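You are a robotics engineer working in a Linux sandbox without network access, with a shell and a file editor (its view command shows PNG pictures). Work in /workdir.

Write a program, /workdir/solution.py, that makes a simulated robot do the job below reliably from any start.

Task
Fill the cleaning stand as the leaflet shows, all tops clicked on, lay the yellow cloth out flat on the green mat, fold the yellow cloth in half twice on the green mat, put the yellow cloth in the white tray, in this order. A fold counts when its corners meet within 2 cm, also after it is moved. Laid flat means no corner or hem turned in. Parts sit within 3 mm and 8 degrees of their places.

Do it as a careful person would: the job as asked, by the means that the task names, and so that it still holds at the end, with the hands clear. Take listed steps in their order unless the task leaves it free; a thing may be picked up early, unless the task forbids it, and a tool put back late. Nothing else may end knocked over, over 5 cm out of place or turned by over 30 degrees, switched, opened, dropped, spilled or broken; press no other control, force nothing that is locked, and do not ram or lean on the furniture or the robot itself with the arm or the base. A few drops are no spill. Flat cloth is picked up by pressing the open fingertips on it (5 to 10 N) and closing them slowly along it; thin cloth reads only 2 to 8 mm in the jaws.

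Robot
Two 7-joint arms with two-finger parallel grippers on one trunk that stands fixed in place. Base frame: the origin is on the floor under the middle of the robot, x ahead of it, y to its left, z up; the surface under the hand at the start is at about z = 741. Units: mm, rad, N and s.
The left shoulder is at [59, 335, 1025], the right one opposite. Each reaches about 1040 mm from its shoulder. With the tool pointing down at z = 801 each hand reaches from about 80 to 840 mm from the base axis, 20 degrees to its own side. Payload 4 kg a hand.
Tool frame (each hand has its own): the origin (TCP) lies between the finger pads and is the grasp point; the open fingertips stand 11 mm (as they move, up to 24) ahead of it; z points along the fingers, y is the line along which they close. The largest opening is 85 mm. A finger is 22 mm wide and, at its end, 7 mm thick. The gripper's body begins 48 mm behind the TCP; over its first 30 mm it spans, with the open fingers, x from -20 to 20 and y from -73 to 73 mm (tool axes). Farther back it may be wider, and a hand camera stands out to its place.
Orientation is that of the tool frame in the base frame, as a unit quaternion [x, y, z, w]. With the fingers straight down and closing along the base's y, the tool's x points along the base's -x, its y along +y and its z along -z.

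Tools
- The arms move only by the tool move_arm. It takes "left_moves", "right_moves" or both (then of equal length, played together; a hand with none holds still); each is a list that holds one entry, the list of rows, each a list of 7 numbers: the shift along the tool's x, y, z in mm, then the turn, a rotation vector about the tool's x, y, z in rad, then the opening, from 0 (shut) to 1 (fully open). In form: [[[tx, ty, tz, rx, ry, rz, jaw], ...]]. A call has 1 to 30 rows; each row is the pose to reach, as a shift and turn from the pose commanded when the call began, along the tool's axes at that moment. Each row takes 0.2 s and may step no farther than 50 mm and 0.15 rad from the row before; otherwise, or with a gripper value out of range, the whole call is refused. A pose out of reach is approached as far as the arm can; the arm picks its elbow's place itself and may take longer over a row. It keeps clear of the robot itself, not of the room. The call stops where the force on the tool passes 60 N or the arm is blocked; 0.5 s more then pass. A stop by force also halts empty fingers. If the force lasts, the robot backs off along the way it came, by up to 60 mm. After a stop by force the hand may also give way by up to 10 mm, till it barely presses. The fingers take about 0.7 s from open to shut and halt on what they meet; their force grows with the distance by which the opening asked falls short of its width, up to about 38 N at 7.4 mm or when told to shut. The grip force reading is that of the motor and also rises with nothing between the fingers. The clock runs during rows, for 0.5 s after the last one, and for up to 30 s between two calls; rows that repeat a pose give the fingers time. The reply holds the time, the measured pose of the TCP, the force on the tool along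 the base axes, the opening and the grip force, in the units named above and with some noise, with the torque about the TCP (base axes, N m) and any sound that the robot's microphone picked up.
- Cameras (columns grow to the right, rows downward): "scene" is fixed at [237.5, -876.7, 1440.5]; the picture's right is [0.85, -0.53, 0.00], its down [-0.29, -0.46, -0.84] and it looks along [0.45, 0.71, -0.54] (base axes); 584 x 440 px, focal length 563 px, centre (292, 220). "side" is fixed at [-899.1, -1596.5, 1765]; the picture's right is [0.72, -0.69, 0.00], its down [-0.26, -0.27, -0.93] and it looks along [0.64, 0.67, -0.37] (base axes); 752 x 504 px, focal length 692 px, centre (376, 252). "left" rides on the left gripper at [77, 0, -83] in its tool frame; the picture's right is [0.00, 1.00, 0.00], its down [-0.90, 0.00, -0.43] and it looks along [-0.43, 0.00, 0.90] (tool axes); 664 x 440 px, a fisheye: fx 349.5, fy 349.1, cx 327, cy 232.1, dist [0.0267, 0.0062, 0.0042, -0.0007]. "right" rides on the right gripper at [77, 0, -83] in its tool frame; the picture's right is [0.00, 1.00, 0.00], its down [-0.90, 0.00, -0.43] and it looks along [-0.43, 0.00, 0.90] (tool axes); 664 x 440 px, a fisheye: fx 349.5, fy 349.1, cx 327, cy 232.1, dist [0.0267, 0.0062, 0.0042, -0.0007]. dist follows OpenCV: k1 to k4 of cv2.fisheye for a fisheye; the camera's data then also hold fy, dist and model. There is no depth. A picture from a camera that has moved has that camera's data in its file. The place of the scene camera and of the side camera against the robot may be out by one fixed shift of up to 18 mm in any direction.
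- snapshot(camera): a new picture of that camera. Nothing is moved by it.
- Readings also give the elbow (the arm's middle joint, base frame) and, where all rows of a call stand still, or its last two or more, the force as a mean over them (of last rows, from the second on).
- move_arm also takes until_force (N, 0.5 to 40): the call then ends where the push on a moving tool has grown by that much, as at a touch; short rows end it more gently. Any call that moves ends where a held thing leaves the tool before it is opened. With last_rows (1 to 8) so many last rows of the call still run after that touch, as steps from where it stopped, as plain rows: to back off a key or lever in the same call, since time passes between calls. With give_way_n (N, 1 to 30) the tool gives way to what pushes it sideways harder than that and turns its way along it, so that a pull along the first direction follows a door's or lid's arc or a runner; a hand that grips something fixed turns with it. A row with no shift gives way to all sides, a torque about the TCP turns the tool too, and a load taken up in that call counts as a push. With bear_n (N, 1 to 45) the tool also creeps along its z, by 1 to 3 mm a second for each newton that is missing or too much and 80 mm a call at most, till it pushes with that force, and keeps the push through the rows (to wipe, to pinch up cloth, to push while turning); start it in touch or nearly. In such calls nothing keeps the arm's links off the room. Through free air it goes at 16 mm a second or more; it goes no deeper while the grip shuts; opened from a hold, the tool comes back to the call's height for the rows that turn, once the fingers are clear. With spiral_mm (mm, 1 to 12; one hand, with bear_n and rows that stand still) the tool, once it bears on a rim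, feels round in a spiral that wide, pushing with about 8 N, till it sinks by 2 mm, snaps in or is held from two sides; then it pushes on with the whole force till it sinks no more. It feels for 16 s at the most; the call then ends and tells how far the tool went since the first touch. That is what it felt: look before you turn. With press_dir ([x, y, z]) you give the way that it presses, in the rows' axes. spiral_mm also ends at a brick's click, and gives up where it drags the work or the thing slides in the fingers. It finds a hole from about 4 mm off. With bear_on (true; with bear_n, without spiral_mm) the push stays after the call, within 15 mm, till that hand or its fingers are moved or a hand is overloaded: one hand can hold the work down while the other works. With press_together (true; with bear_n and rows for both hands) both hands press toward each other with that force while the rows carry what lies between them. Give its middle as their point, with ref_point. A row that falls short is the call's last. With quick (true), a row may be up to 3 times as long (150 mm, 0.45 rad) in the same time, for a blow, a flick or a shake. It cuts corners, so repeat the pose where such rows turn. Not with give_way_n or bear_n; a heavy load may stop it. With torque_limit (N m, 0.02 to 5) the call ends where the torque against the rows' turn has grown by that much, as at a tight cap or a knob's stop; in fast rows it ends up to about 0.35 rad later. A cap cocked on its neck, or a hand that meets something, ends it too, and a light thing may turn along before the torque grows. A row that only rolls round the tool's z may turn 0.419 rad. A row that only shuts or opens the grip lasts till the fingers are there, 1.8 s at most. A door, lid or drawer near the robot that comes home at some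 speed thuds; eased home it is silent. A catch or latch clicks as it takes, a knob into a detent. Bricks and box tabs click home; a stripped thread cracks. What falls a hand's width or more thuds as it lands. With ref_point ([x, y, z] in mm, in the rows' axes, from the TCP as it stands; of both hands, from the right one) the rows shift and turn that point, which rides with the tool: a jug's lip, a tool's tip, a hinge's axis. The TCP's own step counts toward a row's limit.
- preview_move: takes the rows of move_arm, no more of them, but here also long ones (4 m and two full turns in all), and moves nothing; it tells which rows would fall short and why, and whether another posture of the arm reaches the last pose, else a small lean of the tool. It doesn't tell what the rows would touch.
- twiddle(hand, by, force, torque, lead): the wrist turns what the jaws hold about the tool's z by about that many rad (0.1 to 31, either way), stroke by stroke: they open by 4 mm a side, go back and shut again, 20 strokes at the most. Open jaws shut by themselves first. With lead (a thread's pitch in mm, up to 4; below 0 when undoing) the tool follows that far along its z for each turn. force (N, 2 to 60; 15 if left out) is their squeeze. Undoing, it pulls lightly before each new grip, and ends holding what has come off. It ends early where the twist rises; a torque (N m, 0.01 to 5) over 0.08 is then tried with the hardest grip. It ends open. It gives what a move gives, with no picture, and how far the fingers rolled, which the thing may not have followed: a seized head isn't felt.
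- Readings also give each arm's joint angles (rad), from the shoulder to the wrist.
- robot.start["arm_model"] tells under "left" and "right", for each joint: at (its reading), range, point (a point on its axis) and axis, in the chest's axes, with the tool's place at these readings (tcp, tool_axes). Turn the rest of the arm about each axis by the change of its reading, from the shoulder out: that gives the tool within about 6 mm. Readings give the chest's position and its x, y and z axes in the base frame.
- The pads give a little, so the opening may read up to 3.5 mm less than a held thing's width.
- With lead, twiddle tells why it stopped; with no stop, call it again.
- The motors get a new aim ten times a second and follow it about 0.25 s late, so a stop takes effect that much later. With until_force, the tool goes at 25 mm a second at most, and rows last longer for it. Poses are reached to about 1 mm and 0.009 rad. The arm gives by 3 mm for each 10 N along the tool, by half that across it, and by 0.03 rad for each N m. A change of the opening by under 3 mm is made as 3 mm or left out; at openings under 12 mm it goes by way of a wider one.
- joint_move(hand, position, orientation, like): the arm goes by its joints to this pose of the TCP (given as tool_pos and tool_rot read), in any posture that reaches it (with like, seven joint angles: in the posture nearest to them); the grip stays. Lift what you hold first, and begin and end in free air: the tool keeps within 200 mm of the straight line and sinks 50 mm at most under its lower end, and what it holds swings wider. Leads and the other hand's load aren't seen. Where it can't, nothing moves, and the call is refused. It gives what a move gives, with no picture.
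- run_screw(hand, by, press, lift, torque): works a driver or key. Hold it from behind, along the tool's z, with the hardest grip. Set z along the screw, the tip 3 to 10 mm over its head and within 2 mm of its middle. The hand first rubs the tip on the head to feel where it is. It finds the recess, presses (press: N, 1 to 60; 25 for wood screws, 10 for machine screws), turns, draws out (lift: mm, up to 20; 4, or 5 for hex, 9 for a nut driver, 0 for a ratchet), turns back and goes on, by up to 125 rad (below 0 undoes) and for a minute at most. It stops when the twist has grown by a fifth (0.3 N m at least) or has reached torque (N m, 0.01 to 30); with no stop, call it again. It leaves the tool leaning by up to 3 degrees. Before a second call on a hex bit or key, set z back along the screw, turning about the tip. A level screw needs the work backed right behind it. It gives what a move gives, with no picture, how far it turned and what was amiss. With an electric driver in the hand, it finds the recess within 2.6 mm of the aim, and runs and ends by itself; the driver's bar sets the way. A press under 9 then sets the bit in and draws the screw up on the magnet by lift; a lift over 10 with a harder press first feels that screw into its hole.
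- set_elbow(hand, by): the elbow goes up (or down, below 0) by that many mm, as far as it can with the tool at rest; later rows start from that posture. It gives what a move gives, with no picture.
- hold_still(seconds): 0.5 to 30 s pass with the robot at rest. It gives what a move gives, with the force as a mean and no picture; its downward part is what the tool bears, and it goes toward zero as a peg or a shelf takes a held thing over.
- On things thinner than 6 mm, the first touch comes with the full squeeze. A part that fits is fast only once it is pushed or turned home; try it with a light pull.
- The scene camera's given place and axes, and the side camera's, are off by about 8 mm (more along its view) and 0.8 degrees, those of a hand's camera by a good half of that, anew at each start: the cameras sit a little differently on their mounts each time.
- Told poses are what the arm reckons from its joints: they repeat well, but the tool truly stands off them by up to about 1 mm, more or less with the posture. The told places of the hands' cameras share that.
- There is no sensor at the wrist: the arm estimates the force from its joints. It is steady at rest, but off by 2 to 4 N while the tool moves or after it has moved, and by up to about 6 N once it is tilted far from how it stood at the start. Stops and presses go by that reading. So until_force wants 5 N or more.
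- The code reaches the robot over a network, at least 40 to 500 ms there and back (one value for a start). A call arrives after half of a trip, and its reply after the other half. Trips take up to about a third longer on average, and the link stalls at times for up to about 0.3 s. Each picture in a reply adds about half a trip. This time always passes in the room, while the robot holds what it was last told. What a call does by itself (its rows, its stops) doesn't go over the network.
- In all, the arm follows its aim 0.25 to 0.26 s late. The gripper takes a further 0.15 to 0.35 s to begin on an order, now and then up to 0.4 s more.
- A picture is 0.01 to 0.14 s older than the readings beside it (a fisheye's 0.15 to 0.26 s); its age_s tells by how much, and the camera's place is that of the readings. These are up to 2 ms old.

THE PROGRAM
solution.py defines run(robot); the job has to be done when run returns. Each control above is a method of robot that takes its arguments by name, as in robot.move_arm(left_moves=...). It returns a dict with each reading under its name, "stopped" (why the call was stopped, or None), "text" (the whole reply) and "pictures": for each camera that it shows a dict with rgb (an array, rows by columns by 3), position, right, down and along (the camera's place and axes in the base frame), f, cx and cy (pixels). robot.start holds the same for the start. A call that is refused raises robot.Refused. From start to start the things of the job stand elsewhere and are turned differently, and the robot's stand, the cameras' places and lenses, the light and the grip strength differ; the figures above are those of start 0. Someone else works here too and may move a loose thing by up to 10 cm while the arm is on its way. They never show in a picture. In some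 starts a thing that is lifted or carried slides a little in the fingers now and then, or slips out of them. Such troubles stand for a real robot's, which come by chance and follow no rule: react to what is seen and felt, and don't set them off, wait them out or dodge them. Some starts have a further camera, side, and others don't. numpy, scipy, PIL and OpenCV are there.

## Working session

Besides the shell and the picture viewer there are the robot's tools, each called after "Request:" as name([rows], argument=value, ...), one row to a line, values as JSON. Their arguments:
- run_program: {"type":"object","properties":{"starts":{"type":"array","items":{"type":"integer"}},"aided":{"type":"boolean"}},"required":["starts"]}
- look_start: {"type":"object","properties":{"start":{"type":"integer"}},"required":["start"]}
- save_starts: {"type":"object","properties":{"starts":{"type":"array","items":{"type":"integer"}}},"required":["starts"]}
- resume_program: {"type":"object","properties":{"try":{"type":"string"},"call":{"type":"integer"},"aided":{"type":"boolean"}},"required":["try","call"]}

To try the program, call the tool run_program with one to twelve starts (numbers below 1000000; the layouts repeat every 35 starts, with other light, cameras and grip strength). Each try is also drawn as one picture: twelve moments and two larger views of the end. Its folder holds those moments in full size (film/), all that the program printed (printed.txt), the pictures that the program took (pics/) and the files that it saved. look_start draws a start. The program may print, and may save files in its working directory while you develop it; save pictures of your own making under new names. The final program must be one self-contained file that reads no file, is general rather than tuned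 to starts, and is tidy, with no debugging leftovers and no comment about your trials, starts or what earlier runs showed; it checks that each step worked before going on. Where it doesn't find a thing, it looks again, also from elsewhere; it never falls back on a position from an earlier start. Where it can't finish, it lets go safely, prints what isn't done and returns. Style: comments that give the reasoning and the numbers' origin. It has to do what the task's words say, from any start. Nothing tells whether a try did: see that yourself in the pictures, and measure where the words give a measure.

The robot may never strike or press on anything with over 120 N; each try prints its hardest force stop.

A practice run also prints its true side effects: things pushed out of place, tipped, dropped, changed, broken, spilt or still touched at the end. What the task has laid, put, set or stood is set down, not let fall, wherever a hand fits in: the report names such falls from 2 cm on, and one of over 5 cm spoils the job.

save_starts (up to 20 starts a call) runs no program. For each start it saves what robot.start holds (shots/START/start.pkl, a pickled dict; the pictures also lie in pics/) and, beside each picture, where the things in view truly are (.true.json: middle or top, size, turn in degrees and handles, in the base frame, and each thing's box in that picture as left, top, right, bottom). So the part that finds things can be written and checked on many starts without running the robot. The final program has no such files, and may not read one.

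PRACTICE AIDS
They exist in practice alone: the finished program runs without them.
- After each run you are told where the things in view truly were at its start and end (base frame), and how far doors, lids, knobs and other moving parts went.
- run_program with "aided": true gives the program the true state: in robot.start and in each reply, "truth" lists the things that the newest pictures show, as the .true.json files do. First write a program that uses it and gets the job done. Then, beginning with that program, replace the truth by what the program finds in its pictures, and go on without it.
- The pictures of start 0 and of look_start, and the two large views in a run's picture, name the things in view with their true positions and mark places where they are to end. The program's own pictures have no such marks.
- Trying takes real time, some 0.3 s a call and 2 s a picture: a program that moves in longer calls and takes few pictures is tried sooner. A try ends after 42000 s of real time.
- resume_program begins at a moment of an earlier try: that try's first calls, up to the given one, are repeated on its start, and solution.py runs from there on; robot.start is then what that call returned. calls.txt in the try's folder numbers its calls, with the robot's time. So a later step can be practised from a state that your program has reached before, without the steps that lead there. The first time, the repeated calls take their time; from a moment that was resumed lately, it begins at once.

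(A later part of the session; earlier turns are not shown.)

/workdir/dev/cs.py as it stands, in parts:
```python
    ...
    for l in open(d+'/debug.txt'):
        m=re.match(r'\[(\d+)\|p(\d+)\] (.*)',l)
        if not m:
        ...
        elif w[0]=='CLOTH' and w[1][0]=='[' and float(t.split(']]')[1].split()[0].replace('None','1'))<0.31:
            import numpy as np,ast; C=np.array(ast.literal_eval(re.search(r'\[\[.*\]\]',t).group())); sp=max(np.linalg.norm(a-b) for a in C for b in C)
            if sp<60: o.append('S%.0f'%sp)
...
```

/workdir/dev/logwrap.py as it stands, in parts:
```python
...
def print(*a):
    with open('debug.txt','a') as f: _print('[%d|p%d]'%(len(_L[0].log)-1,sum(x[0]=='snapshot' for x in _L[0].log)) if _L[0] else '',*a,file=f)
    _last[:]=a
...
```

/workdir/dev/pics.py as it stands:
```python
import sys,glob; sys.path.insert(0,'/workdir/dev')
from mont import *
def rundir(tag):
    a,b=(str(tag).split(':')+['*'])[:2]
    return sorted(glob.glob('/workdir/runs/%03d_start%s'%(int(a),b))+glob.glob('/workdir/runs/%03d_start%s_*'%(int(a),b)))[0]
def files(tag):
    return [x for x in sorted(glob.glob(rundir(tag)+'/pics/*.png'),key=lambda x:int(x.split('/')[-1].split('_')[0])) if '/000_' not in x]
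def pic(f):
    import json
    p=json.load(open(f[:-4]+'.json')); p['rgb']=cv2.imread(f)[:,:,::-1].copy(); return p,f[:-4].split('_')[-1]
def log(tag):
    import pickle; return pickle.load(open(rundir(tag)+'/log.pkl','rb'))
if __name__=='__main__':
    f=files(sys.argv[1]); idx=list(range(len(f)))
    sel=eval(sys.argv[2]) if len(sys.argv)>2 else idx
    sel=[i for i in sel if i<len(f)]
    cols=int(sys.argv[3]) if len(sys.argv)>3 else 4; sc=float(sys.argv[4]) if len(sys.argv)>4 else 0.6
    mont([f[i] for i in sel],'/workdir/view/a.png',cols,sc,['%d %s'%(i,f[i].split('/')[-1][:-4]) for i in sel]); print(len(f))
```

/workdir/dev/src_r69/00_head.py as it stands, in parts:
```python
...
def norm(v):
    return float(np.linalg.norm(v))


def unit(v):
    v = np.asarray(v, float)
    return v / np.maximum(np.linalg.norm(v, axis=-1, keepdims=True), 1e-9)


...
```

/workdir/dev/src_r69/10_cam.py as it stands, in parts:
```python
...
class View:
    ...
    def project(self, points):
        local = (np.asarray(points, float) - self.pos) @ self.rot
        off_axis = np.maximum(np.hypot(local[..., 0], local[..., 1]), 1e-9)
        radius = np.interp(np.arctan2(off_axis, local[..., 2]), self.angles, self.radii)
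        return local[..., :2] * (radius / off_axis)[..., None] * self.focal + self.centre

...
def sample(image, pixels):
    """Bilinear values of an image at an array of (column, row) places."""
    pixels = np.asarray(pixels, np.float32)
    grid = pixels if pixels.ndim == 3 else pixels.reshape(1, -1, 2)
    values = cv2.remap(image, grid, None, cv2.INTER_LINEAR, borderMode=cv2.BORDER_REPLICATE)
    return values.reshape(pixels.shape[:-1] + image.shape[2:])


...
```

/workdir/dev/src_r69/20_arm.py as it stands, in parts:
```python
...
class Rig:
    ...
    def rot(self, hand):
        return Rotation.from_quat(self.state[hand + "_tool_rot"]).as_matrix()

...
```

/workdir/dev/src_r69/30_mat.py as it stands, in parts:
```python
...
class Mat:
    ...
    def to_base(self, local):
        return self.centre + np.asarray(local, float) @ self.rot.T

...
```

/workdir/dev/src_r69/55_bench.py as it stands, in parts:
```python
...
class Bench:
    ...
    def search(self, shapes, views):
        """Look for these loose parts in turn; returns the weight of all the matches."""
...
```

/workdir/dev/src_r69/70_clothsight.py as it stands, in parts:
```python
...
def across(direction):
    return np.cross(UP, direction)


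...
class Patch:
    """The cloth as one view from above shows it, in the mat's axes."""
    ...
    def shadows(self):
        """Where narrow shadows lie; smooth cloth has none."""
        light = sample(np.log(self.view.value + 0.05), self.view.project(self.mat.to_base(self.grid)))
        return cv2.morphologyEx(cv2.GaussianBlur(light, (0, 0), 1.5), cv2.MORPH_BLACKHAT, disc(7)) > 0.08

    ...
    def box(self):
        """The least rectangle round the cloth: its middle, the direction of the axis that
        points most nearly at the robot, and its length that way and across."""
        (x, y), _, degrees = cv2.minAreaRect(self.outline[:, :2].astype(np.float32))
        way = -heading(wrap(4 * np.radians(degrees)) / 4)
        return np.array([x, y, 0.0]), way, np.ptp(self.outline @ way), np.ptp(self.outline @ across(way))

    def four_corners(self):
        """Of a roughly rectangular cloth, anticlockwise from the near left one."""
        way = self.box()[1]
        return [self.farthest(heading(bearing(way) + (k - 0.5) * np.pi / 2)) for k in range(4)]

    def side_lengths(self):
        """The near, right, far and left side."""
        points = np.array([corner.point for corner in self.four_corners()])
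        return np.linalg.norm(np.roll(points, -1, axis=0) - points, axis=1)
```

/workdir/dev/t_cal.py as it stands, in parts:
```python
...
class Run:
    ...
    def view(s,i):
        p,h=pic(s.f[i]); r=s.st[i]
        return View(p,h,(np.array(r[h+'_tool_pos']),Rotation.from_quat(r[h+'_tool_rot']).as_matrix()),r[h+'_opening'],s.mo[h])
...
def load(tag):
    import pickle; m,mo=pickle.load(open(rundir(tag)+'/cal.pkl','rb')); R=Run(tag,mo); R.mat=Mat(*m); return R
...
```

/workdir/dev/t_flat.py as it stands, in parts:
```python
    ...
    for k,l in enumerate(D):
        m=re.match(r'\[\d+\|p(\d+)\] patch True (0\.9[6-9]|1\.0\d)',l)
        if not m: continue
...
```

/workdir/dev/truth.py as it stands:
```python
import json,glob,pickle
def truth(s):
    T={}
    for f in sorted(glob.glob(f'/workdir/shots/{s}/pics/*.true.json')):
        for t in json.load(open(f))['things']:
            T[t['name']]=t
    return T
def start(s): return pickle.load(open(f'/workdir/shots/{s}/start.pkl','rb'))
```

View /workdir/view/a.png

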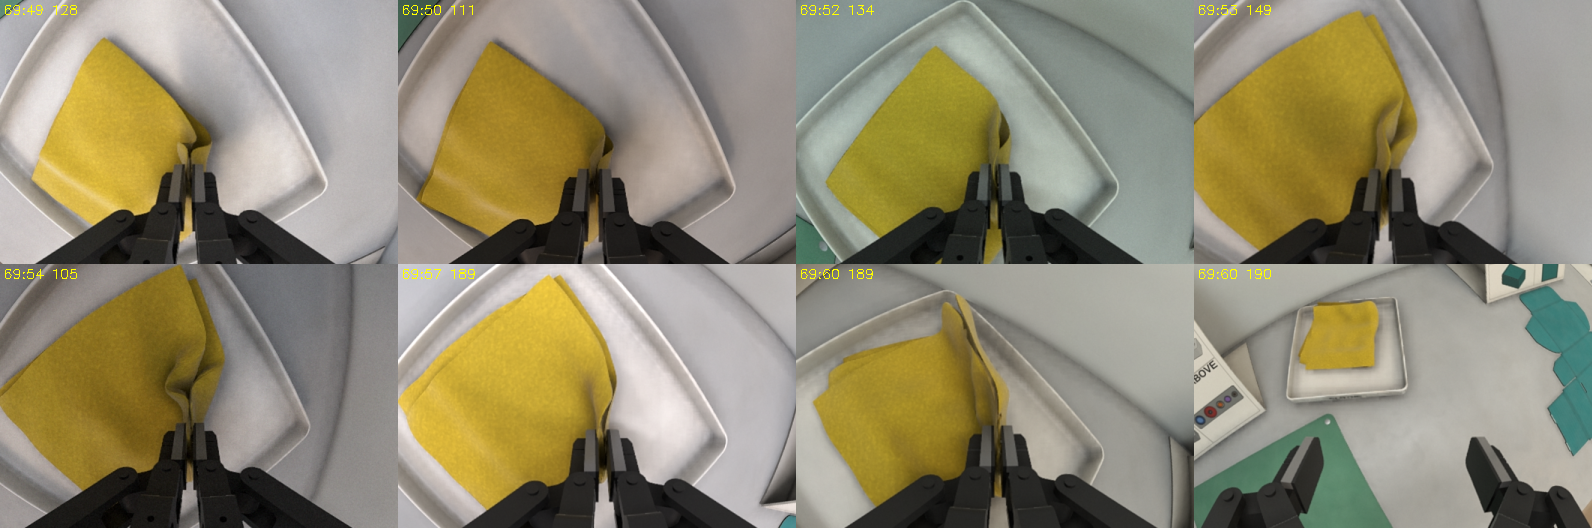

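```bash
cd /workdir/dev && cat > t_tow4.py <<'E'
from t_cal import *
import re,ast,glob
for run in sys.argv[1:]:
  for d in sorted(glob.glob('/workdir/runs/%03d_start*'%int(run))):
    r,s=re.findall(r'(\d+)_start(\d+)',d)[0]; tag='%d:%s'%(int(r),s)
    D=open(d+'/debug.txt').read().split('\n')
    for k,l in enumerate(D):
        if '] tow [' not in l: continue
        n=int(re.match(r'\[(\d+)',l)[1]); L=log(tag); R=load(tag)
        while L[n+1][0]=='move_arm' and L[n+1][2]['right_opening']<12: n+=1
        st=L[n][2]; rot=Rotation.from_quat(st['right_tool_rot']).as_matrix()
        print(tag,int(s)%35,l.split('tow')[1],st['right_tool_pos'],'pitch %.2f roll %.2f'%(np.arcsin(rot[2,0]),np.arcsin(rot[2,1])),st['right_opening'],st['right_gripper_force'])
E
python3 t_tow4.py 62 69; cat mock.py t_m2.py; python3 - <<'E'
import sys; sys.path.insert(0,'/workdir/dev')
from truth import truth
import numpy as np
o=[]
for s in range(35):
    T=truth(s); t=T['white tray'] if isinstance(T,dict) else [x for x in T if x['name']=='white tray'][0]
    c=np.array(t['centre']); o.append((round(np.hypot(c[0]-59,c[1]+335)),s,c.round().tolist(),t['yaw']))
for x in sorted(o)[::-1][:12]: print(x)
E
```

```text
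62:26 26  [-135.24  -50.65  -98.64] [804.3, -432.4, 782.2] pitch 0.10 roll 0.00 5.1 1.7
62:30 30  [-133.27  -51.39  -22.39] [886.6, -288.5, 789.6] pitch 0.10 roll 0.35 4.1 13.5
62:37 2  [-132.43  -63.24  -14.37] [923.5, -253.7, 782.7] pitch 0.07 roll 0.49 4.4 3.7
62:38 3  [-133.2   -67.31  -56.77] [887.3, -326.4, 789.1] pitch 0.26 roll 0.25 4.0 18.9
62:40 5  [-133.96  -71.08  -28.12] [834.7, -416.1, 786.5] pitch 0.05 roll 0.20 5.2 2.0
62:45 10  [-133.12  -57.39  -35.  ] [864.6, -355.9, 785.3] pitch 0.12 roll 0.25 4.1 7.4
62:46 11  [-136.68  -60.13  -10.93] [884.4, -326.5, 783.0] pitch 0.06 roll 0.36 3.9 5.6
62:47 12  [-132.96  -65.59  -13.22] [864.6, -333.1, 784.7] pitch 0.04 roll 0.28 5.2 3.1
62:48 13  [-134.48  -55.92  -10.93] [878.1, -387.8, 788.1] pitch 0.02 roll 0.34 4.4 1.7
62:48 13  [-133.9   -56.86  -10.93] [878.3, -388.5, 787.7] pitch 0.02 roll 0.35 5.5 3.4
69:49 14  [-133.15  -70.47  -21.25] [777.3, -301.9, 796.1] pitch 0.00 roll 0.01 4.4 21.0
69:50 15  [-132.31  -66.83  -38.43] [788.9, -380.6, 787.4] pitch 0.02 roll 0.04 5.2 3.1
69:51 16  [-134.57  -75.2   -36.14] [723.0, -422.1, 785.8] pitch -0.00 roll -0.00 4.1 21.3
69:52 17  [-132.12  -38.18  -77.39] [931.6, -170.9, 795.3] pitch 0.54 roll 0.14 4.0 15.4
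69:53 18  [-132.31  -50.64  -28.12] [922.4, -294.8, 781.8] pitch 0.16 roll 0.45 4.8 4.9
69:54 19  [-132.88  -58.98  -12.08] [857.6, -381.6, 793.7] pitch 0.03 roll 0.26 3.6 18.0
69:55 20  [-132.32  -56.33  -38.43] [846.7, -351.7, 789.5] pitch 0.13 roll 0.18 5.2 3.3
69:56 21  [-132.56  -62.64  -59.06] [910.8, -361.5, 780.8] pitch 0.32 roll 0.30 4.9 2.3
69:57 22  [-133.6   -47.83  -70.52] [894.2, -393.7, 790.9] pitch 0.35 roll 0.19 5.2 1.8
69:58 23  [-132.07  -77.47  -31.56] [721.5, -446.3, 794.1] pitch 0.00 roll -0.00 4.4 15.1
69:60 25  [-132.02  -38.42  -68.23] [1024.7, -237.7, 781.5] pitch 0.80 roll 0.37 3.7 17.4
from t_tand import *
np.set_printoptions(precision=2,suppress=True,linewidth=220)
class Mock:
    class Refused(Exception): pass
    def __init__(s,rig,mat):
        s.rig,s.mat=rig,mat; s.q={h:rig.joints(h) for h in HANDS}; s.jaw={h:85. for h in HANDS}; s.reset(); rig.robot=s; rig.state=s.st()
    def reset(s): s.hist=[]
    def st(s,stop=None):
        d={'stopped':stop,'time_s':0}
        for h in HANDS:
            p,r=s.rig.arms[h].forward(s.q[h])[:2]
            d.update({h+'_tool_pos':p,h+'_tool_rot':Rotation.from_matrix(r).as_quat(),h+'_joint angles':s.q[h].copy(),h+'_gripper_force':5,h+'_opening':max(s.jaw[h],2.3),h+'_contact_force':np.zeros(3)})
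        return d
    def note(s): s.hist.append(np.r_[gaps(*[segs(s.rig.arms[h],s.q[h]) for h in HANDS])[0],s.q['left'],s.q['right']])
    def joint_move(s,hand,like,**k): s.q[hand]=np.array(like); s.note(); return s.st()
    def move_arm(s,until_force=None,**k):
        R={h:k[h+'_moves'][0] for h in HANDS if h+'_moves' in k}; P={h:s.rig.arms[h].forward(s.q[h])[:2] for h in R}
        for rows in zip(*R.values()):
            for h,w in zip(R,rows):
                p,r=P[h]; pp,rr=p+r@w[:3],r@turn(w[3:6]); s.q[h]=s.rig.arms[h].follow(s.q[h],pp,rr,rounds=4); s.jaw[h]=w[6]*85
            s.note()
            if until_force==6 and (pp+tip_ahead(s.jaw[h])*rr[:,2])[2]<s.mat.centre[2]+4: return s.st('touch')
        return s.st()
    def rep(s):
        H=np.array(s.hist); s.reset(); i=H[:,0].argmin()
        return 'gap %d@%d/%d j4 %.2f %.2f j6 %.2f..%.2f j7 %.1f %.1f'%(H[i,0],i,len(H),H[:,4].max(),H[:,11].max(),H[:,[6,13]].min(),H[:,[6,13]].max(),abs(H[:,7]).max(),abs(H[:,14]).max())
class C_:
    def __init__(s,p): s.point=s.tip=np.array([*p,0.])
class FakePatch:
    def __init__(s,cs): s.corners=[C_(c) for c in cs]; s.middle=np.mean([c.tip for c in s.corners],0)
    def still_there(s,*a): return True
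    def four_corners(s): return s.corners
    def box(s): return s.middle,-AHEAD,0,0
    def farthest(s,d): return max(s.corners,key=lambda c:c.tip@d)
def mock(k):
    rig,mat,H=world(k); M=Mock(rig,mat); rig.look=lambda h:None; F=Folder(rig,H.bench); F.hands.tray=H.tray
    park(rig,'left'); rig.look_at('right',mat.to_base([-30,0,0]),410,pitched(mat.yaw,.25),.23); M.reset(); return M,F
from mock import *
import sol,sys
sol.print=lambda *a:0; sol.CLOTH_=lambda *a,**k:0
def one(s):
    o=[]
    for hang,drag in ((240,100),(140,190)):
      for half in (150,190):
        M,F=mock(s); H=F.hands; mid=at_height(F.mat.to_local([530,-130,0]),320)
        for h,sd in SIDES.items(): F.rig.jaws[h]=0; F.rig.swing_to(h,*H.pose(mid+sd*half*LEFT,pitched(F.mat.yaw+sd*np.pi/2,0)))
        H.holding=set(HANDS); M.reset()
        try:
            F.lay_abreast(np.array([10,165-half,28.]),AHEAD,hang,drag); o.append(M.rep())
        except Trouble as t: o.append(str(t)[-17:])
    return '%d '%s+' | '.join(x[x.find('j4'):x.find('j7')] if 'j4' in x else x for x in o)
from multiprocessing import Pool
for l in Pool().map(one,range(35)): print(l)Traceback (most recent call last):
  File "<stdin>", line 6, in <module>
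KeyError: 'white tray'
```

```bash
cd /workdir/dev && cat > t_strip.py <<'E'
from t_cal import *
import re,ast,glob
from multiprocessing import Pool
sol.print=lambda *a:0
f=lambda a:str(np.round(a).astype(int).tolist()).replace(' ','')
def one(d):
    r,s=re.findall(r'(\d+)_start(\d+)',d)[0]; tag='%d:%s'%(int(r),s); o=[]
    D=open(d+'/debug.txt').read().split('\n'); R=load(tag)
    for k,l in enumerate(D):
        if '] overhangs' not in l: continue
        x=[x for x in D[:k] if 'CLOTH  [' in x][-1]; m,p=map(int,re.match(r'\[(\d+)\|p(\d+)',x).groups())
        C=np.array(ast.literal_eval(re.search(r'\[\[.*\]\]',x).group())); P=Patch(R.view(p-1),R.mat)
        if not .45<P.area/297**2<.55: continue
        far=C[C[:,0]>-100]; near=C[C[:,0]<=-100]
        if len(far)!=2: continue
        far=far[np.argsort(far[:,2])]; near=near[np.argsort(near[:,2])]
        K=P.four_corners(); b=P.box(); gap=[np.linalg.norm(P.outline-c.point,axis=1).min() for c in K]
        fold=unit(K[2].point-K[1].point); ideal=K[2].point+148.5*across(fold)
        o.append('%s #%d far %s near %s S%2.0f | box %s share %.3f gap %.1f flaw %.1f %.1f out %s'%(tag,p-1,f(far[1]-far[0]),f(near[1]-near[0]),norm(far[1]-far[0]),f([b[2]-293,b[3]-148.5]),P.area/b[2]/b[3],gap[3],K[3].flaw,K[2].flaw,f((K[3].point-ideal)[:2])))
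    return o
ds=[d for run in sys.argv[1:] for d in sorted(glob.glob('/workdir/runs/%03d_start*'%int(run)))]
for o in Pool().map(one,ds):
    for l in o: print(l)
E
python3 t_strip.py 54 62 69; python3 cs.py 62 | grep -oE '^[0-9]+:|S[0-9]+ R\([^)]*\)' | tr '\n' ' '
```

```text
54:1 #104 far [1,0,2] near [-4,5,6] S 2 | box [-3,1] share 0.975 gap 1.4 flaw 0.3 0.3 out [-3,0]
54:14 #123 far [1,0,2] near [-1,3,3] S 2 | box [-12,3] share 0.974 gap 2.3 flaw 0.3 0.2 out [-1,1]
54:16 #117 far [2,1,1] near [9,14,3] S 2 | box [5,2] share 0.958 gap 3.5 flaw 0.4 0.2 out [-4,2]
54:20 #100 far [1,0,1] near [-1,5,5] S 1 | box [-15,3] share 0.973 gap 2.5 flaw 0.3 0.3 out [1,1]
54:21 #157 far [0,-1,4] near [4,3,9] S 4 | box [-11,2] share 0.964 gap 3.1 flaw 0.4 0.3 out [0,3]
54:22 #115 far [-2,-1,2] near [-8,6,7] S 3 | box [-9,3] share 0.974 gap 2.3 flaw 0.3 0.2 out [-2,-1]
54:22 #165 far [2,0,2] near [2,3,2] S 3 | box [-2,3] share 0.974 gap 4.4 flaw 0.5 0.3 out [-1,2]
54:23 #100 far [1,0,2] near [-3,3,6] S 2 | box [-1,3] share 0.965 gap 1.7 flaw 0.2 0.3 out [-5,1]
54:23 #189 far [1,0,2] near [-2,6,3] S 2 | box [-1,3] share 0.952 gap 2.7 flaw 0.5 0.2 out [1,1]
54:25 #103 far [0,1,1] near [-4,6,3] S 1 | box [-7,3] share 0.979 gap 2.3 flaw 0.4 0.2 out [-3,-1]
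54:29 #123 far [6,-2,0] near [4,-3,0] S 6 | box [-5,2] share 0.976 gap 2.5 flaw 0.5 0.3 out [-1,-1]
54:29 #162 far [3,-1,1] near [3,11,10] S 3 | box [-6,3] share 0.979 gap 3.1 flaw 0.4 0.2 out [-3,0]
54:7 #99 far [2,-1,2] near [-1,-1,8] S 3 | box [-4,2] share 0.979 gap 2.2 flaw 0.3 0.4 out [3,0]
54:8 #136 far [2,0,2] near [-1,10,6] S 3 | box [-6,3] share 0.962 gap 2.1 flaw 0.2 0.3 out [-4,1]
62:26 #100 far [-1,1,9] near [-1,7,6] S 9 | box [9,3] share 0.976 gap 2.0 flaw 0.3 0.3 out [-3,0]
62:30 #127 far [-1,-1,2] near [1,7,2] S 2 | box [4,3] share 0.979 gap 2.3 flaw 0.3 0.2 out [0,0]
62:37 #122 far [0,2,1] near [1,2,2] S 2 | box [3,3] share 0.974 gap 0.9 flaw 0.3 0.3 out [0,0]
62:38 #97 far [1,-1,1] near [3,1,4] S 2 | box [-1,2] share 0.983 gap 2.1 flaw 0.2 0.2 out [0,0]
62:39 #168 far [5,-3,1] near [-6,13,16] S 6 | box [9,2] share 0.959 gap 3.2 flaw 0.4 0.4 out [-2,-1]
62:40 #117 far [-3,1,1] near [-2,5,4] S 3 | box [5,3] share 0.982 gap 2.8 flaw 0.3 0.2 out [-1,0]
62:45 #128 far [-9,2,1] near [-3,1,0] S 9 | box [6,4] share 0.976 gap 3.9 flaw 0.6 0.2 out [3,1]
62:46 #123 far [-2,1,3] near [2,1,2] S 4 | box [-1,2] share 0.976 gap 2.8 flaw 0.4 0.2 out [-1,0]
62:47 #122 far [-1,-2,2] near [-1,7,4] S 3 | box [11,2] share 0.981 gap 1.9 flaw 0.3 0.3 out [-4,-1]
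62:48 #115 far [5,-1,1] near [1,5,17] S 5 | box [-1,3] share 0.974 gap 3.2 flaw 0.4 0.4 out [-2,1]
62:48 #156 far [-4,1,2] near [-7,3,6] S 5 | box [7,3] share 0.976 gap 1.2 flaw 0.4 0.3 out [0,-3]
69:49 #116 far [0,0,2] near [1,10,5] S 2 | box [10,3] share 0.958 gap 1.7 flaw 0.4 0.3 out [-3,0]
69:50 #99 far [1,1,2] near [0,2,5] S 2 | box [1,3] share 0.984 gap 2.0 flaw 0.2 0.3 out [-2,2]
69:51 #168 far [0,1,1] near [-4,5,4] S 1 | box [3,3] share 0.981 gap 1.9 flaw 0.3 0.2 out [-2,0]
69:52 #122 far [-2,0,2] near [1,2,1] S 3 | box [5,2] share 0.984 gap 1.2 flaw 0.2 0.2 out [-3,-1]
69:53 #133 far [0,-1,2] near [-1,6,3] S 2 | box [2,3] share 0.976 gap 2.6 flaw 0.3 0.4 out [2,-1]
69:53 #137 far [0,-1,2] near [1,5,1] S 2 | box [2,3] share 0.977 gap 2.1 flaw 0.3 0.4 out [0,0]
69:54 #93 far [-3,2,0] near [2,-1,1] S 4 | box [7,3] share 0.974 gap 4.4 flaw 0.5 0.3 out [-2,-1]
69:55 #107 far [-1,-1,2] near [-4,5,7] S 2 | box [5,4] share 0.967 gap 0.7 flaw 0.4 0.2 out [-3,-1]
69:56 #142 far [-12,-12,23] near [-11,3,13] S29 | box [4,2] share 0.973 gap 1.1 flaw 0.4 0.3 out [1,-4]
69:56 #146 far [-11,-12,23] near [-11,4,10] S28 | box [3,3] share 0.968 gap 2.0 flaw 0.5 0.2 out [2,-3]
69:56 #150 far [-11,-12,23] near [-11,3,10] S28 | box [3,3] share 0.967 gap 1.4 flaw 0.4 0.3 out [2,-3]
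69:57 #177 far [-9,3,6] near [6,1,2] S11 | box [5,2] share 0.972 gap 3.9 flaw 0.5 0.3 out [5,-3]
69:58 #100 far [3,-1,2] near [3,7,10] S 4 | box [3,3] share 0.974 gap 1.5 flaw 0.2 0.3 out [-7,1]
69:59 #126 far [2,-1,0] near [-3,4,8] S 2 | box [4,3] share 0.985 gap 2.3 flaw 0.4 0.2 out [-2,-1]
69:59 #130 far [2,-1,0] near [-3,2,8] S 2 | box [4,4] share 0.975 gap 1.8 flaw 0.4 0.2 out [0,-1]
69:60 #91 far [-3,1,1] near [-4,7,3] S 3 | box [3,4] share 0.976 gap 2.3 flaw 0.3 0.3 out [0,-2]
69:60 #95 far [-3,1,1] near [-4,7,2] S 3 | box [3,4] share 0.978 gap 2.2 flaw 0.3 0.3 out [0,-1]
69:60 #99 far [-3,1,1] near [-4,4,3] S 3 | box [3,5] share 0.973 gap 1.5 flaw 0.3 0.2 out [1,-1]
69:60 #177 far [-11,10,3] near [-11,-2,7] S15 | box [11,3] share 0.970 gap 5.0 flaw 1.7 0.5 out [1,-1]
26: S12 R(6,10,0.96,0) S12 R(5,5,0.95,0) 30: S5 R(3,5,0.97,0) S9 R(2,1,0.98,0) 31: 37: S10 R(5,8,0.95,0) S9 R(4,3,0.94,51) 38: S10 R(0.7,10,0.97,0) S8 R(1,2,0.97,0) 39: 40: S7 R(6,6,0.97,0) S9 R(2,4,0.98,0) 44: S28 R(2,4,0.96,520) 45: S16 R(2,6,0.98,0) S13 R(2,2,0.96,0) 46: S9 R(4,7,0.97,0) S7 R(3,0.42,0.92,0) 47: S11 R(8,7,0.96,0) S8 R(5,5,0.96,0) 48: S22 R(2,9,0.96,0) S34 R(23,3,0.92,0) S9 R(3,6,0.95,0) S12 R(2,-0.4,0.96,0) 
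```

```bash
cd /workdir/dev && cat t_flat.py; cat > t_flat2.py <<'E'
from t_cal import *
import re,ast,glob
from multiprocessing import Pool
sol.print=lambda *a:0
f=lambda a:str(np.round(a).astype(int).tolist()).replace(' ','')
g=lambda a:str(np.round(a,1).tolist()).replace(' ','')
def one(d):
    r,s=re.findall(r'(\d+)_start(\d+)',d)[0]; tag='%d:%s'%(int(r),s); o=[]
    D=open(d+'/debug.txt').read().split('\n'); R=load(tag)
    for k,l in enumerate(D):
        if '] patch True' not in l or float(l.split()[3])<0.975: continue
        x=D[k+1]; m,p=map(int,re.match(r'\[(\d+)\|p(\d+)',x).groups())
        C=np.array(ast.literal_eval(re.search(r'\[\[.*\]\]',x).group())); P=Patch(R.view(p-1),R.mat); K=P.four_corners()
        C=np.array([C[np.linalg.norm(C-c.point,axis=1).argmin()] for c in K])
        sh=P.shadows()&(ndimage.distance_transform_edt(P.mask)>3)
        nx=[y for y in D[k+2:k+5] if 'FLAT' in y]
        o.append('%s #%d %s A%.3f open %s z %s off %s flaw %s shade %s sides %s'%(tag,p-1,'FLAT' if nx else '    ',P.area/297**2,x.split(']] ')[1].split()[0],f(C[:,2]),f([norm((c.point-t)[:2]) for c,t in zip(K,C)]),g([c.flaw for c in K]),f([np.sum(sh&(np.linalg.norm(P.grid-c.point,axis=2)<35)) for c in K]),f(P.side_lengths())))
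    return o
ds=[d for run in sys.argv[1:] for d in sorted(glob.glob('/workdir/runs/%03d_start*'%int(run)))]
for o in Pool().map(one,ds):
    for l in o: print(l)
E
python3 t_flat2.py 54 62 69
```

```text
from t_cal import *
import re,ast,glob
for d in sorted(glob.glob('/workdir/runs/0[4-9][0-9]_start*')):
    r,s=re.findall(r'(\d+)_start(\d+)',d)[0]; tag='%d:%s'%(int(r),s)
    if str(int(r)) not in sys.argv[1:]: continue
    D=open(d+'/debug.txt').read().split('\n'); R=None
    off=0 if 'mat [' not in ''.join(D[:3]).replace('true mat','') else 1
    for k,l in enumerate(D):
        m=re.match(r'\[\d+\|p(\d+)\] patch True (0\.9[6-9]|1\.0\d)',l)
        if not m: continue
        R=R or load(tag); i=int(m[1])-off; P=Patch(R.view(i),R.mat); C=np.array(ast.literal_eval(re.search(r'\[\[.*\]\]',D[k+1]).group()))
        out=[]
        for c in P.four_corners():
            st=np.argmin(np.linalg.norm(P.outline-c.tip,axis=1)); reach=np.arange(200); S=[P.outline[(st+w*reach)%len(P.outline)] for w in (1,-1)]
            (a,f,ba),(b,g,bb)=(line_through(o[16:70]) for o in S); pt=a+f*((b-a)@across(g))/min(f@across(g),-0.3); inw=unit(f+g)
            cutoff=((P.outline-pt)@inw).min(); t=C[np.argmin(np.linalg.norm(C-pt,axis=1))]
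            (_,_,b1),(_,_,b2)=(line_through(o[8:48]) for o in S)
            out.append('fl%.1f(a%.1f t%.1f b%.1f) cut%4.1f true%3.0f z%-2d'%(c.flaw,abs(c.angle-np.pi/2)/.3,norm(c.point-c.tip)/6,max(b1,b2)/3,cutoff,(at_height(t,0)-pt)@inw,t[2]) if c.flaw>0.65 or cutoff>4.5 or (at_height(t,0)-pt)@inw>7 else '%.1f'%cutoff)
        print(tag,i,m[2],int(P.side_lengths().min()),' | '.join(out))
54:1 #98 FLAT A0.993 open 1.0 z [2,2,1,4] off [3,1,1,3] flaw [0.3,0.3,0.3,0.5] shade [0,0,0,0] sides [295,296,287,297]
54:1 #130      A0.986 open 0.99 z [1,6,1,10] off [3,2,1,10] flaw [0.4,0.3,0.3,1.0] shade [0,0,0,0] sides [293,296,293,289]
54:1 #137      A0.997 open 0.98 z [1,5,1,10] off [2,2,1,9] flaw [0.2,0.3,0.4,1.6] shade [0,0,0,0] sides [296,296,292,291]
54:1 #144      A0.995 open 0.98 z [1,5,2,10] off [2,1,1,11] flaw [0.4,0.3,0.4,1.2] shade [0,0,0,0] sides [296,296,291,294]
54:14 #117 FLAT A1.005 open 0.99 z [4,1,1,1] off [1,2,1,2] flaw [0.4,0.3,0.4,0.4] shade [0,0,0,0] sides [296,299,292,297]
54:14 #166      A0.988 open 0.99 z [1,1,1,1] off [5,3,2,15] flaw [0.7,0.5,0.3,0.9] shade [0,0,0,0] sides [299,297,291,280]
54:14 #174      A1.012 open 1.0 z [1,2,1,1] off [2,1,3,8] flaw [0.4,0.4,0.4,0.9] shade [0,0,0,0] sides [298,298,293,300]
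54:16 #111 FLAT A1.013 open 1.0 z [1,1,1,1] off [0,2,3,5] flaw [0.5,0.3,0.4,0.6] shade [0,0,0,0] sides [298,302,292,296]
54:20 #94 FLAT A1.001 open 0.98 z [3,2,2,2] off [2,0,1,2] flaw [0.3,0.3,0.3,0.5] shade [0,0,0,0] sides [297,298,291,295]
54:21 #151 FLAT A0.997 open 1.0 z [1,1,4,1] off [2,2,4,2] flaw [0.3,0.3,0.4,0.5] shade [0,0,0,0] sides [296,300,291,294]
54:22 #109 FLAT A1.014 open 1.0 z [2,2,1,3] off [1,2,3,4] flaw [0.4,0.3,0.4,0.4] shade [0,0,0,0] sides [299,297,292,298]
54:22 #159 FLAT A1.008 open 1.0 z [2,6,1,1] off [3,2,5,4] flaw [0.4,0.2,0.6,0.6] shade [0,0,0,0] sides [299,302,297,296]
54:23 #94 FLAT A1.010 open 1.0 z [2,2,2,9] off [3,2,1,6] flaw [0.4,0.4,0.2,0.6] shade [0,0,0,0] sides [298,299,292,297]
54:23 #162 FLAT A1.012 open 0.99 z [3,7,2,2] off [3,2,3,3] flaw [0.4,0.2,0.5,0.5] shade [0,0,0,0] sides [298,301,295,295]
54:23 #183 FLAT A1.001 open 1.0 z [3,7,2,2] off [2,2,2,1] flaw [0.4,0.4,0.4,0.4] shade [0,0,0,0] sides [299,301,292,297]
54:25 #97 FLAT A1.006 open 0.98 z [3,2,2,3] off [3,1,3,2] flaw [0.5,0.6,0.4,0.3] shade [0,0,0,0] sides [295,295,293,299]
54:29 #110      A1.009 open 1.0 z [2,2,1,1] off [2,0,1,6] flaw [0.4,0.4,0.3,0.7] shade [0,0,0,0] sides [299,298,291,297]
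54:29 #117 FLAT A1.002 open 0.99 z [1,1,1,5] off [1,2,4,3] flaw [0.2,0.3,0.6,0.3] shade [0,0,0,0] sides [295,299,291,298]
54:29 #156 FLAT A1.003 open 0.98 z [1,1,1,1] off [3,2,2,5] flaw [0.4,0.4,0.4,0.7] shade [0,0,0,0] sides [298,297,290,299]
54:6 #128      A0.977 open 0.98 z [0,2,0,2] off [2,2,2,30] flaw [0.3,0.2,0.3,0.9] shade [0,0,0,0] sides [295,298,293,261]
54:6 #137      A1.001 open 1.0 z [0,0,0,0] off [3,3,5,2] flaw [0.2,0.5,0.8,0.3] shade [0,0,0,0] sides [293,299,296,295]
54:6 #146      A1.000 open 1.0 z [0,0,0,0] off [3,3,5,2] flaw [0.3,0.4,0.8,0.3] shade [0,0,0,0] sides [294,299,295,295]
54:6 #156      A0.997 open 0.99 z [0,0,0,0] off [3,3,4,3] flaw [0.3,0.5,0.7,0.4] shade [0,0,0,0] sides [296,300,293,297]
54:6 #166      A0.996 open 0.99 z [0,0,0,0] off [2,2,4,2] flaw [0.3,0.4,0.8,0.4] shade [0,0,0,0] sides [295,300,293,297]
54:7 #93 FLAT A1.009 open 1.0 z [2,3,2,5] off [4,1,1,4] flaw [0.4,0.2,0.2,0.4] shade [0,0,0,0] sides [299,297,291,299]
54:7 #165      A1.011 open 1.0 z [4,6,2,2] off [3,1,2,20] flaw [0.3,0.3,0.3,1.7] shade [0,0,0,0] sides [297,297,301,287]
54:7 #172      A1.008 open 1.0 z [6,2,2,2] off [3,0,17,3] flaw [0.3,0.3,1.2,0.4] shade [0,0,0,0] sides [298,301,285,300]
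54:8 #130 FLAT A1.006 open 0.99 z [2,2,2,2] off [1,2,1,4] flaw [0.3,0.3,0.3,0.6] shade [0,0,0,0] sides [297,298,292,297]
62:26 #94 FLAT A1.006 open 0.98 z [2,2,10,5] off [3,1,4,4] flaw [0.4,0.3,0.2,0.3] shade [0,0,0,0] sides [297,298,291,299]
62:30 #121 FLAT A1.006 open 1.0 z [1,5,1,2] off [3,0,1,1] flaw [0.5,0.3,0.3,0.4] shade [0,0,0,0] sides [297,299,293,297]
62:31 #124      A0.981 open 0.98 z [8,8,1,1] off [3,11,1,27] flaw [0.4,1.2,0.3,0.9] shade [0,83,0,0] sides [289,286,299,269]
62:37 #116 FLAT A1.006 open 1.0 z [1,1,1,1] off [3,0,1,3] flaw [0.3,0.3,0.2,0.4] shade [0,0,0,0] sides [296,297,294,295]
62:38 #91 FLAT A0.998 open 1.0 z [2,3,2,2] off [2,1,1,2] flaw [0.4,0.3,0.3,0.4] shade [0,0,0,0] sides [299,298,291,296]
62:39 #155      A0.990 open 1.0 z [5,1,1,1] off [4,1,2,4] flaw [0.3,0.4,0.5,1.1] shade [0,0,0,0] sides [298,296,290,297]
62:39 #162 FLAT A0.999 open 0.99 z [2,1,1,5] off [2,1,4,3] flaw [0.3,0.4,0.7,0.4] shade [0,0,0,0] sides [297,299,292,300]
62:40 #111 FLAT A1.008 open 1.0 z [1,1,1,4] off [4,2,2,4] flaw [0.4,0.4,0.5,0.4] shade [0,0,0,0] sides [300,296,293,298]
62:44 #127 FLAT A1.011 open 1.0 z [3,3,2,2] off [3,3,2,5] flaw [0.4,0.3,0.2,0.5] shade [0,0,0,0] sides [299,299,292,300]
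62:45 #115      A1.007 open 1.0 z [6,4,1,1] off [3,1,18,2] flaw [0.3,0.3,1.7,0.3] shade [0,0,0,0] sides [298,300,283,299]
62:45 #122 FLAT A1.004 open 1.0 z [7,3,1,1] off [2,1,6,2] flaw [0.4,0.4,0.7,0.4] shade [0,0,0,0] sides [299,301,291,299]
62:46 #117 FLAT A1.000 open 1.0 z [1,1,2,1] off [1,2,2,2] flaw [0.3,0.4,0.3,0.4] shade [0,0,0,0] sides [297,296,290,299]
62:47 #116 FLAT A1.006 open 0.99 z [2,4,2,6] off [1,1,2,4] flaw [0.3,0.3,0.3,0.4] shade [0,0,0,0] sides [295,298,292,298]
62:48 #109 FLAT A1.001 open 1.0 z [2,1,1,8] off [3,3,4,6] flaw [0.3,0.3,0.4,0.4] shade [0,0,0,0] sides [296,298,291,297]
62:48 #143      A0.987 open 0.99 z [1,3,2,1] off [5,2,2,31] flaw [0.5,0.6,0.2,1.5] shade [0,0,0,0] sides [292,294,302,261]
62:48 #150 FLAT A0.998 open 0.98 z [6,2,1,4] off [5,4,4,4] flaw [0.2,0.3,0.3,0.8] shade [0,0,0,0] sides [296,296,291,297]
69:49 #110 FLAT A1.010 open 1.0 z [1,1,1,3] off [3,1,2,4] flaw [0.3,0.3,0.3,0.4] shade [0,0,0,0] sides [294,301,292,299]
69:50 #93 FLAT A1.009 open 1.0 z [4,1,1,4] off [2,0,1,2] flaw [0.3,0.2,0.2,0.4] shade [0,0,0,0] sides [298,299,293,296]
69:51 #116      A0.998 open 1.0 z [0,0,0,0] off [1,3,1,2] flaw [0.3,1.0,0.3,0.4] shade [0,0,0,0] sides [291,295,292,297]
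69:51 #162 FLAT A1.003 open 1.0 z [0,0,0,0] off [2,1,2,1] flaw [0.4,0.4,0.3,0.4] shade [0,0,0,0] sides [293,297,294,299]
69:52 #116 FLAT A1.004 open 1.0 z [0,0,1,0] off [3,2,2,6] flaw [0.2,0.2,0.3,0.8] shade [0,0,0,0] sides [295,297,294,297]
69:53 #103 FLAT A0.996 open 0.99 z [1,1,1,1] off [2,1,2,3] flaw [0.4,0.4,0.6,0.5] shade [0,0,0,0] sides [293,295,292,294]
69:53 #115 FLAT A0.998 open 0.99 z [1,1,1,1] off [2,1,2,2] flaw [0.5,0.2,0.2,0.4] shade [0,0,0,0] sides [295,297,291,295]
69:53 #127 FLAT A1.002 open 0.98 z [1,1,1,1] off [3,0,3,2] flaw [0.6,0.3,0.3,0.4] shade [0,0,0,0] sides [296,297,292,295]
69:54 #87 FLAT A0.998 open 1.0 z [1,1,1,1] off [2,2,2,3] flaw [0.4,0.4,0.4,0.3] shade [0,0,0,0] sides [291,297,295,291]
69:55 #101 FLAT A1.011 open 0.98 z [2,2,1,8] off [1,1,1,6] flaw [0.3,0.3,0.4,0.6] shade [0,0,0,0] sides [295,298,295,295]
69:56 #101      A0.978 open 0.98 z [1,2,5,1] off [1,2,1,20] flaw [0.3,0.4,0.3,0.9] shade [0,0,0,0] sides [292,297,295,269]
69:56 #108      A1.002 open 1.0 z [1,1,4,1] off [1,2,1,18] flaw [0.3,0.3,0.5,1.4] shade [0,0,0,0] sides [294,297,299,282]
69:56 #115      A1.005 open 1.0 z [1,1,4,1] off [1,1,1,19] flaw [0.3,0.3,0.2,1.3] shade [0,0,0,0] sides [295,298,300,282]
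69:56 #136 FLAT A0.996 open 1.0 z [6,2,22,14] off [1,0,16,9] flaw [0.4,0.3,0.8,0.9] shade [0,0,0,0] sides [294,296,294,298]
69:57 #133      A0.998 open 1.0 z [7,4,1,3] off [2,0,14,1] flaw [0.4,0.4,1.4,0.3] shade [0,0,0,0] sides [292,298,287,297]
69:57 #140      A0.993 open 1.0 z [7,1,1,3] off [4,2,5,2] flaw [0.3,0.4,1.9,0.4] shade [0,0,0,0] sides [294,292,292,297]
69:57 #164      A0.989 open 1.0 z [3,1,2,9] off [3,1,1,8] flaw [0.3,0.3,0.4,1.6] shade [0,0,0,0] sides [292,296,288,290]
69:57 #171 FLAT A0.992 open 1.0 z [1,1,9,2] off [2,3,3,2] flaw [0.2,0.4,0.4,0.5] shade [0,0,0,0] sides [291,296,292,297]
69:58 #94 FLAT A1.004 open 1.0 z [2,2,2,9] off [2,2,4,6] flaw [0.4,0.4,0.2,0.4] shade [0,0,0,0] sides [297,298,292,297]
69:59 #120 FLAT A1.005 open 1.0 z [2,2,2,6] off [3,1,2,5] flaw [0.4,0.5,0.4,0.4] shade [0,0,0,0] sides [297,296,290,297]
69:60 #85 FLAT A1.004 open 0.99 z [4,5,1,3] off [2,2,2,2] flaw [0.4,0.3,0.3,0.3] shade [0,0,0,0] sides [297,297,291,299]
69:60 #171 FLAT A1.001 open 1.0 z [4,1,2,9] off [1,2,3,6] flaw [0.4,0.4,0.3,0.4] shade [0,0,0,0] sides [296,300,292,298]
```

```bash
cd /workdir/dev && cat > corn.py <<'E'
from t_cal import *
# corn.py COLS RUN:START,i,k ... zoom on corner k (of four_corners) in picture i
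sol.print=lambda *a:0
cols=int(sys.argv[1]); T=[]; S=260
for a in sys.argv[2:]:
    tag,i,k=a.split(','); R=load(tag); V=R.view(int(i)); P=Patch(V,R.mat); K=P.four_corners()[int(k)]; c=K.point+25*K.inward
    u,v=np.meshgrid(np.linspace(45,-45,S),np.linspace(45,-45,S)); g=c+np.dstack([v,u,0*u+1.5])
    im=np.ascontiguousarray(sample(V.rgb,V.project(R.mat.to_base(g)))[...,::-1])
    light=cv2.GaussianBlur(sample(np.log(V.value+0.05),V.project(R.mat.to_base(P.grid))),(0,0),1.0)
    d=ndimage.distance_transform_edt(P.mask); near=np.linalg.norm(P.grid-K.point,axis=2)
    z=light[(d>4)&(near<30)]; ref=np.median(light[(d>4)&(near<60)])
    cv2.putText(im,'%s %.2f %.2f'%(a,z.min()-ref,z.max()-ref),(3,14),0,0.45,(0,0,255),1); T.append(im)
while len(T)%cols: T.append(0*T[0])
cv2.imwrite('/workdir/view/a.png',np.vstack([np.hstack(T[k:k+cols]) for k in range(0,len(T),cols)]))
E
python3 corn.py 6 69:56,136,2 69:56,136,3 69:56,142,3 69:56,159,3 69:56,108,3 69:57,133,2 69:57,140,2 69:57,164,3 69:51,116,1 69:52,116,3 62:48,150,3 62:45,115,2 62:45,122,2 62:39,155,3 54:1,130,3 54:14,174,3 54:14,166,3 54:7,165,3
```

```text
(no output)
```

View /workdir/view/a.png

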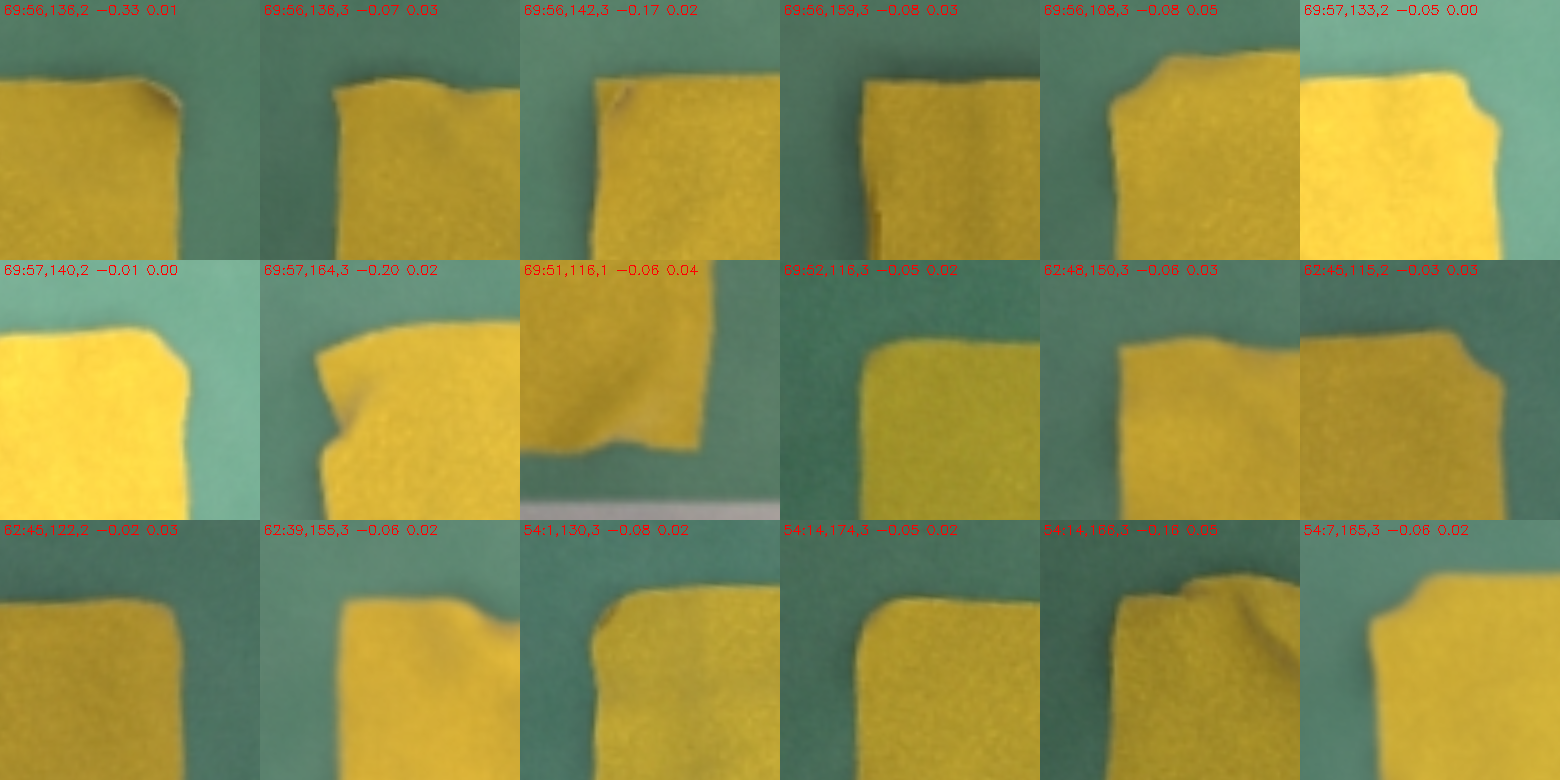

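```bash
cd /workdir && cat dev/e22.py; grep -n 'patch True 1.00' runs/069_start56/debug.txt | cut -c1-150; python3 dev/cs.py 62 | cut -c1-330 | grep -E '^(31|39|45|48)'; python3 dev/cs.py 54 | cut -c1-600 | grep -E '^(1|6|7|14):'
```

```text
def main(robot):
    rig,mat=setup(robot); B=Bench(mat); B.stand=Stand(mat.to_base([70,330,28]),mat.yaw-np.pi/2); F=Folder(rig,B); F.place=np.array([-20,-10,0.])
    F.hands.tray=(np.array([250,-350,0.]),0)
    for k in CORNERS:
        print('=====')
        P=F.look(); F.hands.stretch(P,P.four_corners()[k])
    print('=====')
    F.look()
256:[493|p109] patch True 1.00 box [299. 301.] [294. 297. 299. 282.] [0.3 0.3 0.5 1.4]
275:[535|p116] patch True 1.00 box [299. 301.] [295. 298. 300. 282.] [0.3 0.3 0.2 1.3]
330:[665|p137] patch True 1.00 box [299. 298.] [294. 296. 294. 298.] [0.4 0.3 0.8 0.9]
31: stand(0 troubles) | .29#72 P4.8 l2.0 c240 r2.0 c302 l2.0 c321 .32#97 P3.2 .29#100 !(the cloth lies doubled) l2.4 c233 r2.0 c323 l2.0 c316 .43#120 P2.7 .69#123 | .98#124 f-3.1 P2.4/3.2 | .88#130 f3.1 P3.2/3.6 | .71#136 P2.7 l2.0 c255 r2.0 c283 l2.0 c298 .50#158 !(no second corner lies open) r2.0 c305 l2.0 c305 .44#174 P2.4 .7
39: stand(1 troubles) | .21#78 r2.3 l2.9 c196 r2.3 c285 l2.9 c254 r3.9 c249 l2.9 c235 r2.9 c231 l2.1 c305 .36#144 P2.3 .41#147 | .83#148 f1.5 P8.3/6.0 .77#154 | .99#155 f1.6 P2.3/2.9 .82#161 | 1.00#162 FLAT P2.3/2.3 | .49#168 oh25/27 R(9,2,0.95,0) F2.9:6.1/2.9:13.5 NOT:he yellow cloth. Reason: dev time limit.
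45: stand(0 troubles) | .23#74 r8.9 !(commanded pose is now the measured one) | .25#76 r3.1 l1.9 c257 r1.9 c324 l1.9 c329 .44#104 P2.4 .71#107 | .97#108 f1.5 P2.9/2.4 .77#114 | 1.01#115 f0.0 P2.9/2.9 .85#121 | 1.00#122 FLAT P2.4/2.4 | .51#128 oh26/23 R(6,4,0.97,0) F3.6:1.7/2.9:12.9 | .26#137 S16 R(2,6,0.98,0) E4.3 S16 | .25#142 
48: stand(2 troubles) | .25#89 r3.2 l2.1 c298 .44#98 P3.2 .74#101 | .92#102 f1.5 P3.2/2.3 .79#108 | 1.00#109 FLAT P2.3/3.7 | .49#115 oh28/26 R(-1,3,0.97,0) F3.2:1.3/2.1:10.9 | .26#124 S22 R(2,9,0.96,0) E4.8 S22 | .27#129 S34 R(23,3,0.92,0) !( is no place to take hold of the cloth) | .27#130 S34 P4.8 l2.1 c294 .48#139 P2.8 .66#14
1: stand(0 troubles) | .26#75 r2.3 l2.0 c311 .50#87 P2.3 .64#90 | .79#91 f1.2 P3.3/2.3 .79#97 | .99#98 FLAT P2.3/2.3 | .48#104 oh29/32 R(-3,1,0.97,0) F2.3:/2.3: | .28#115 S38 R(15,8,0.97,238) P2.0 l2.0 c286 .55#126 P2.3 .65#129 | .99#130 f-0.0 P2.3/2.6 .77#136 | 1.00#137 f-0.0 P2.3/2.3 .82#143 | 1.00#144 f-0.0 P2.3/2.6 .82#150 NOT:he yellow cloth. Reason: dev time limit.
6: stand(0 troubles) | .30#71 r0.8 l0.0 l0.0 l0.0 !(the fingers miss the hanging corner) | .31#100 r3.0 l1.9 c161 r1.9 c300 l1.9 c315 .42#124 P2.3 .72#127 | .98#128 f1.5 P7.6/6.5 .76#134 | 1.00#135 1.00#136 1.00#137 f-0.0 P3.0/8.0 .80#143 | 1.00#144 1.00#145 1.00#146 f-0.0 P3.0/8.0 .78#152 | 1.00#153 1.00#154 1.00#155 1.00#156 f-0.0 P3.0/8.4 .77#162 | .99#163 1.00#164 1.00#165 1.00#166 P1.9 !(dev time limit) NOT:he yellow cloth. Reason: dev time limit.
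7: stand(0 troubles) | .28#70 r2.4 l2.0 c306 .51#82 P2.7 .54#85 | .85#86 f1.4 P8.8/2.7 .83#92 | 1.01#93 FLAT P2.7/2.4 | .48#99 oh32/28 R(-4,2,0.97,0) F2.4:/2.4: | .24#110 S42 R(-10,12,0.94,531) r0.0 P2.4 l2.4 c249 r2.0 c299 l2.0 c333 .43#140 !(no second corner lies open) r2.0 c331 l2.0 c325 .48#154 P2.0 .73#157 | .94#158 f1.5 P2.4/2.4 .81#164 | 1.01#165 f1.6 P2.4/2.7 .74#171 | 1.01#172 f1.6 P2.7/2.4 .79#178 NOT:he yellow cloth. Reason: dev time limit.
14: stand(0 troubles) | .31#72 r0.5 P1.9 l1.9 c320 .47#82 !(no second corner lies open) r2.4 c317 l1.9 c325 .46#99 P2.4 .75#102 | .94#103 f3.1 P2.9/2.4 | .81#109 f-0.3 P2.4/2.4 .76#115 | 1.01#116 1.00#117 FLAT P2.4/2.4 | .47#123 oh31/33 R(-12,3,0.97,0) F2.9:/2.4: | .25#134 S45 R(-3,11,0.94,872) r0.0 P3.6 l1.7 c285 r1.9 c263 l1.9 c327 .70#162 P1.9 .69#165 | .99#166 f1.5 P2.4/2.4 .85#172 | 1.01#173 1.01#174 f1.6 P7.7/2.4 .84#180 NOT:he yellow cloth. Reason: dev time limit.
```

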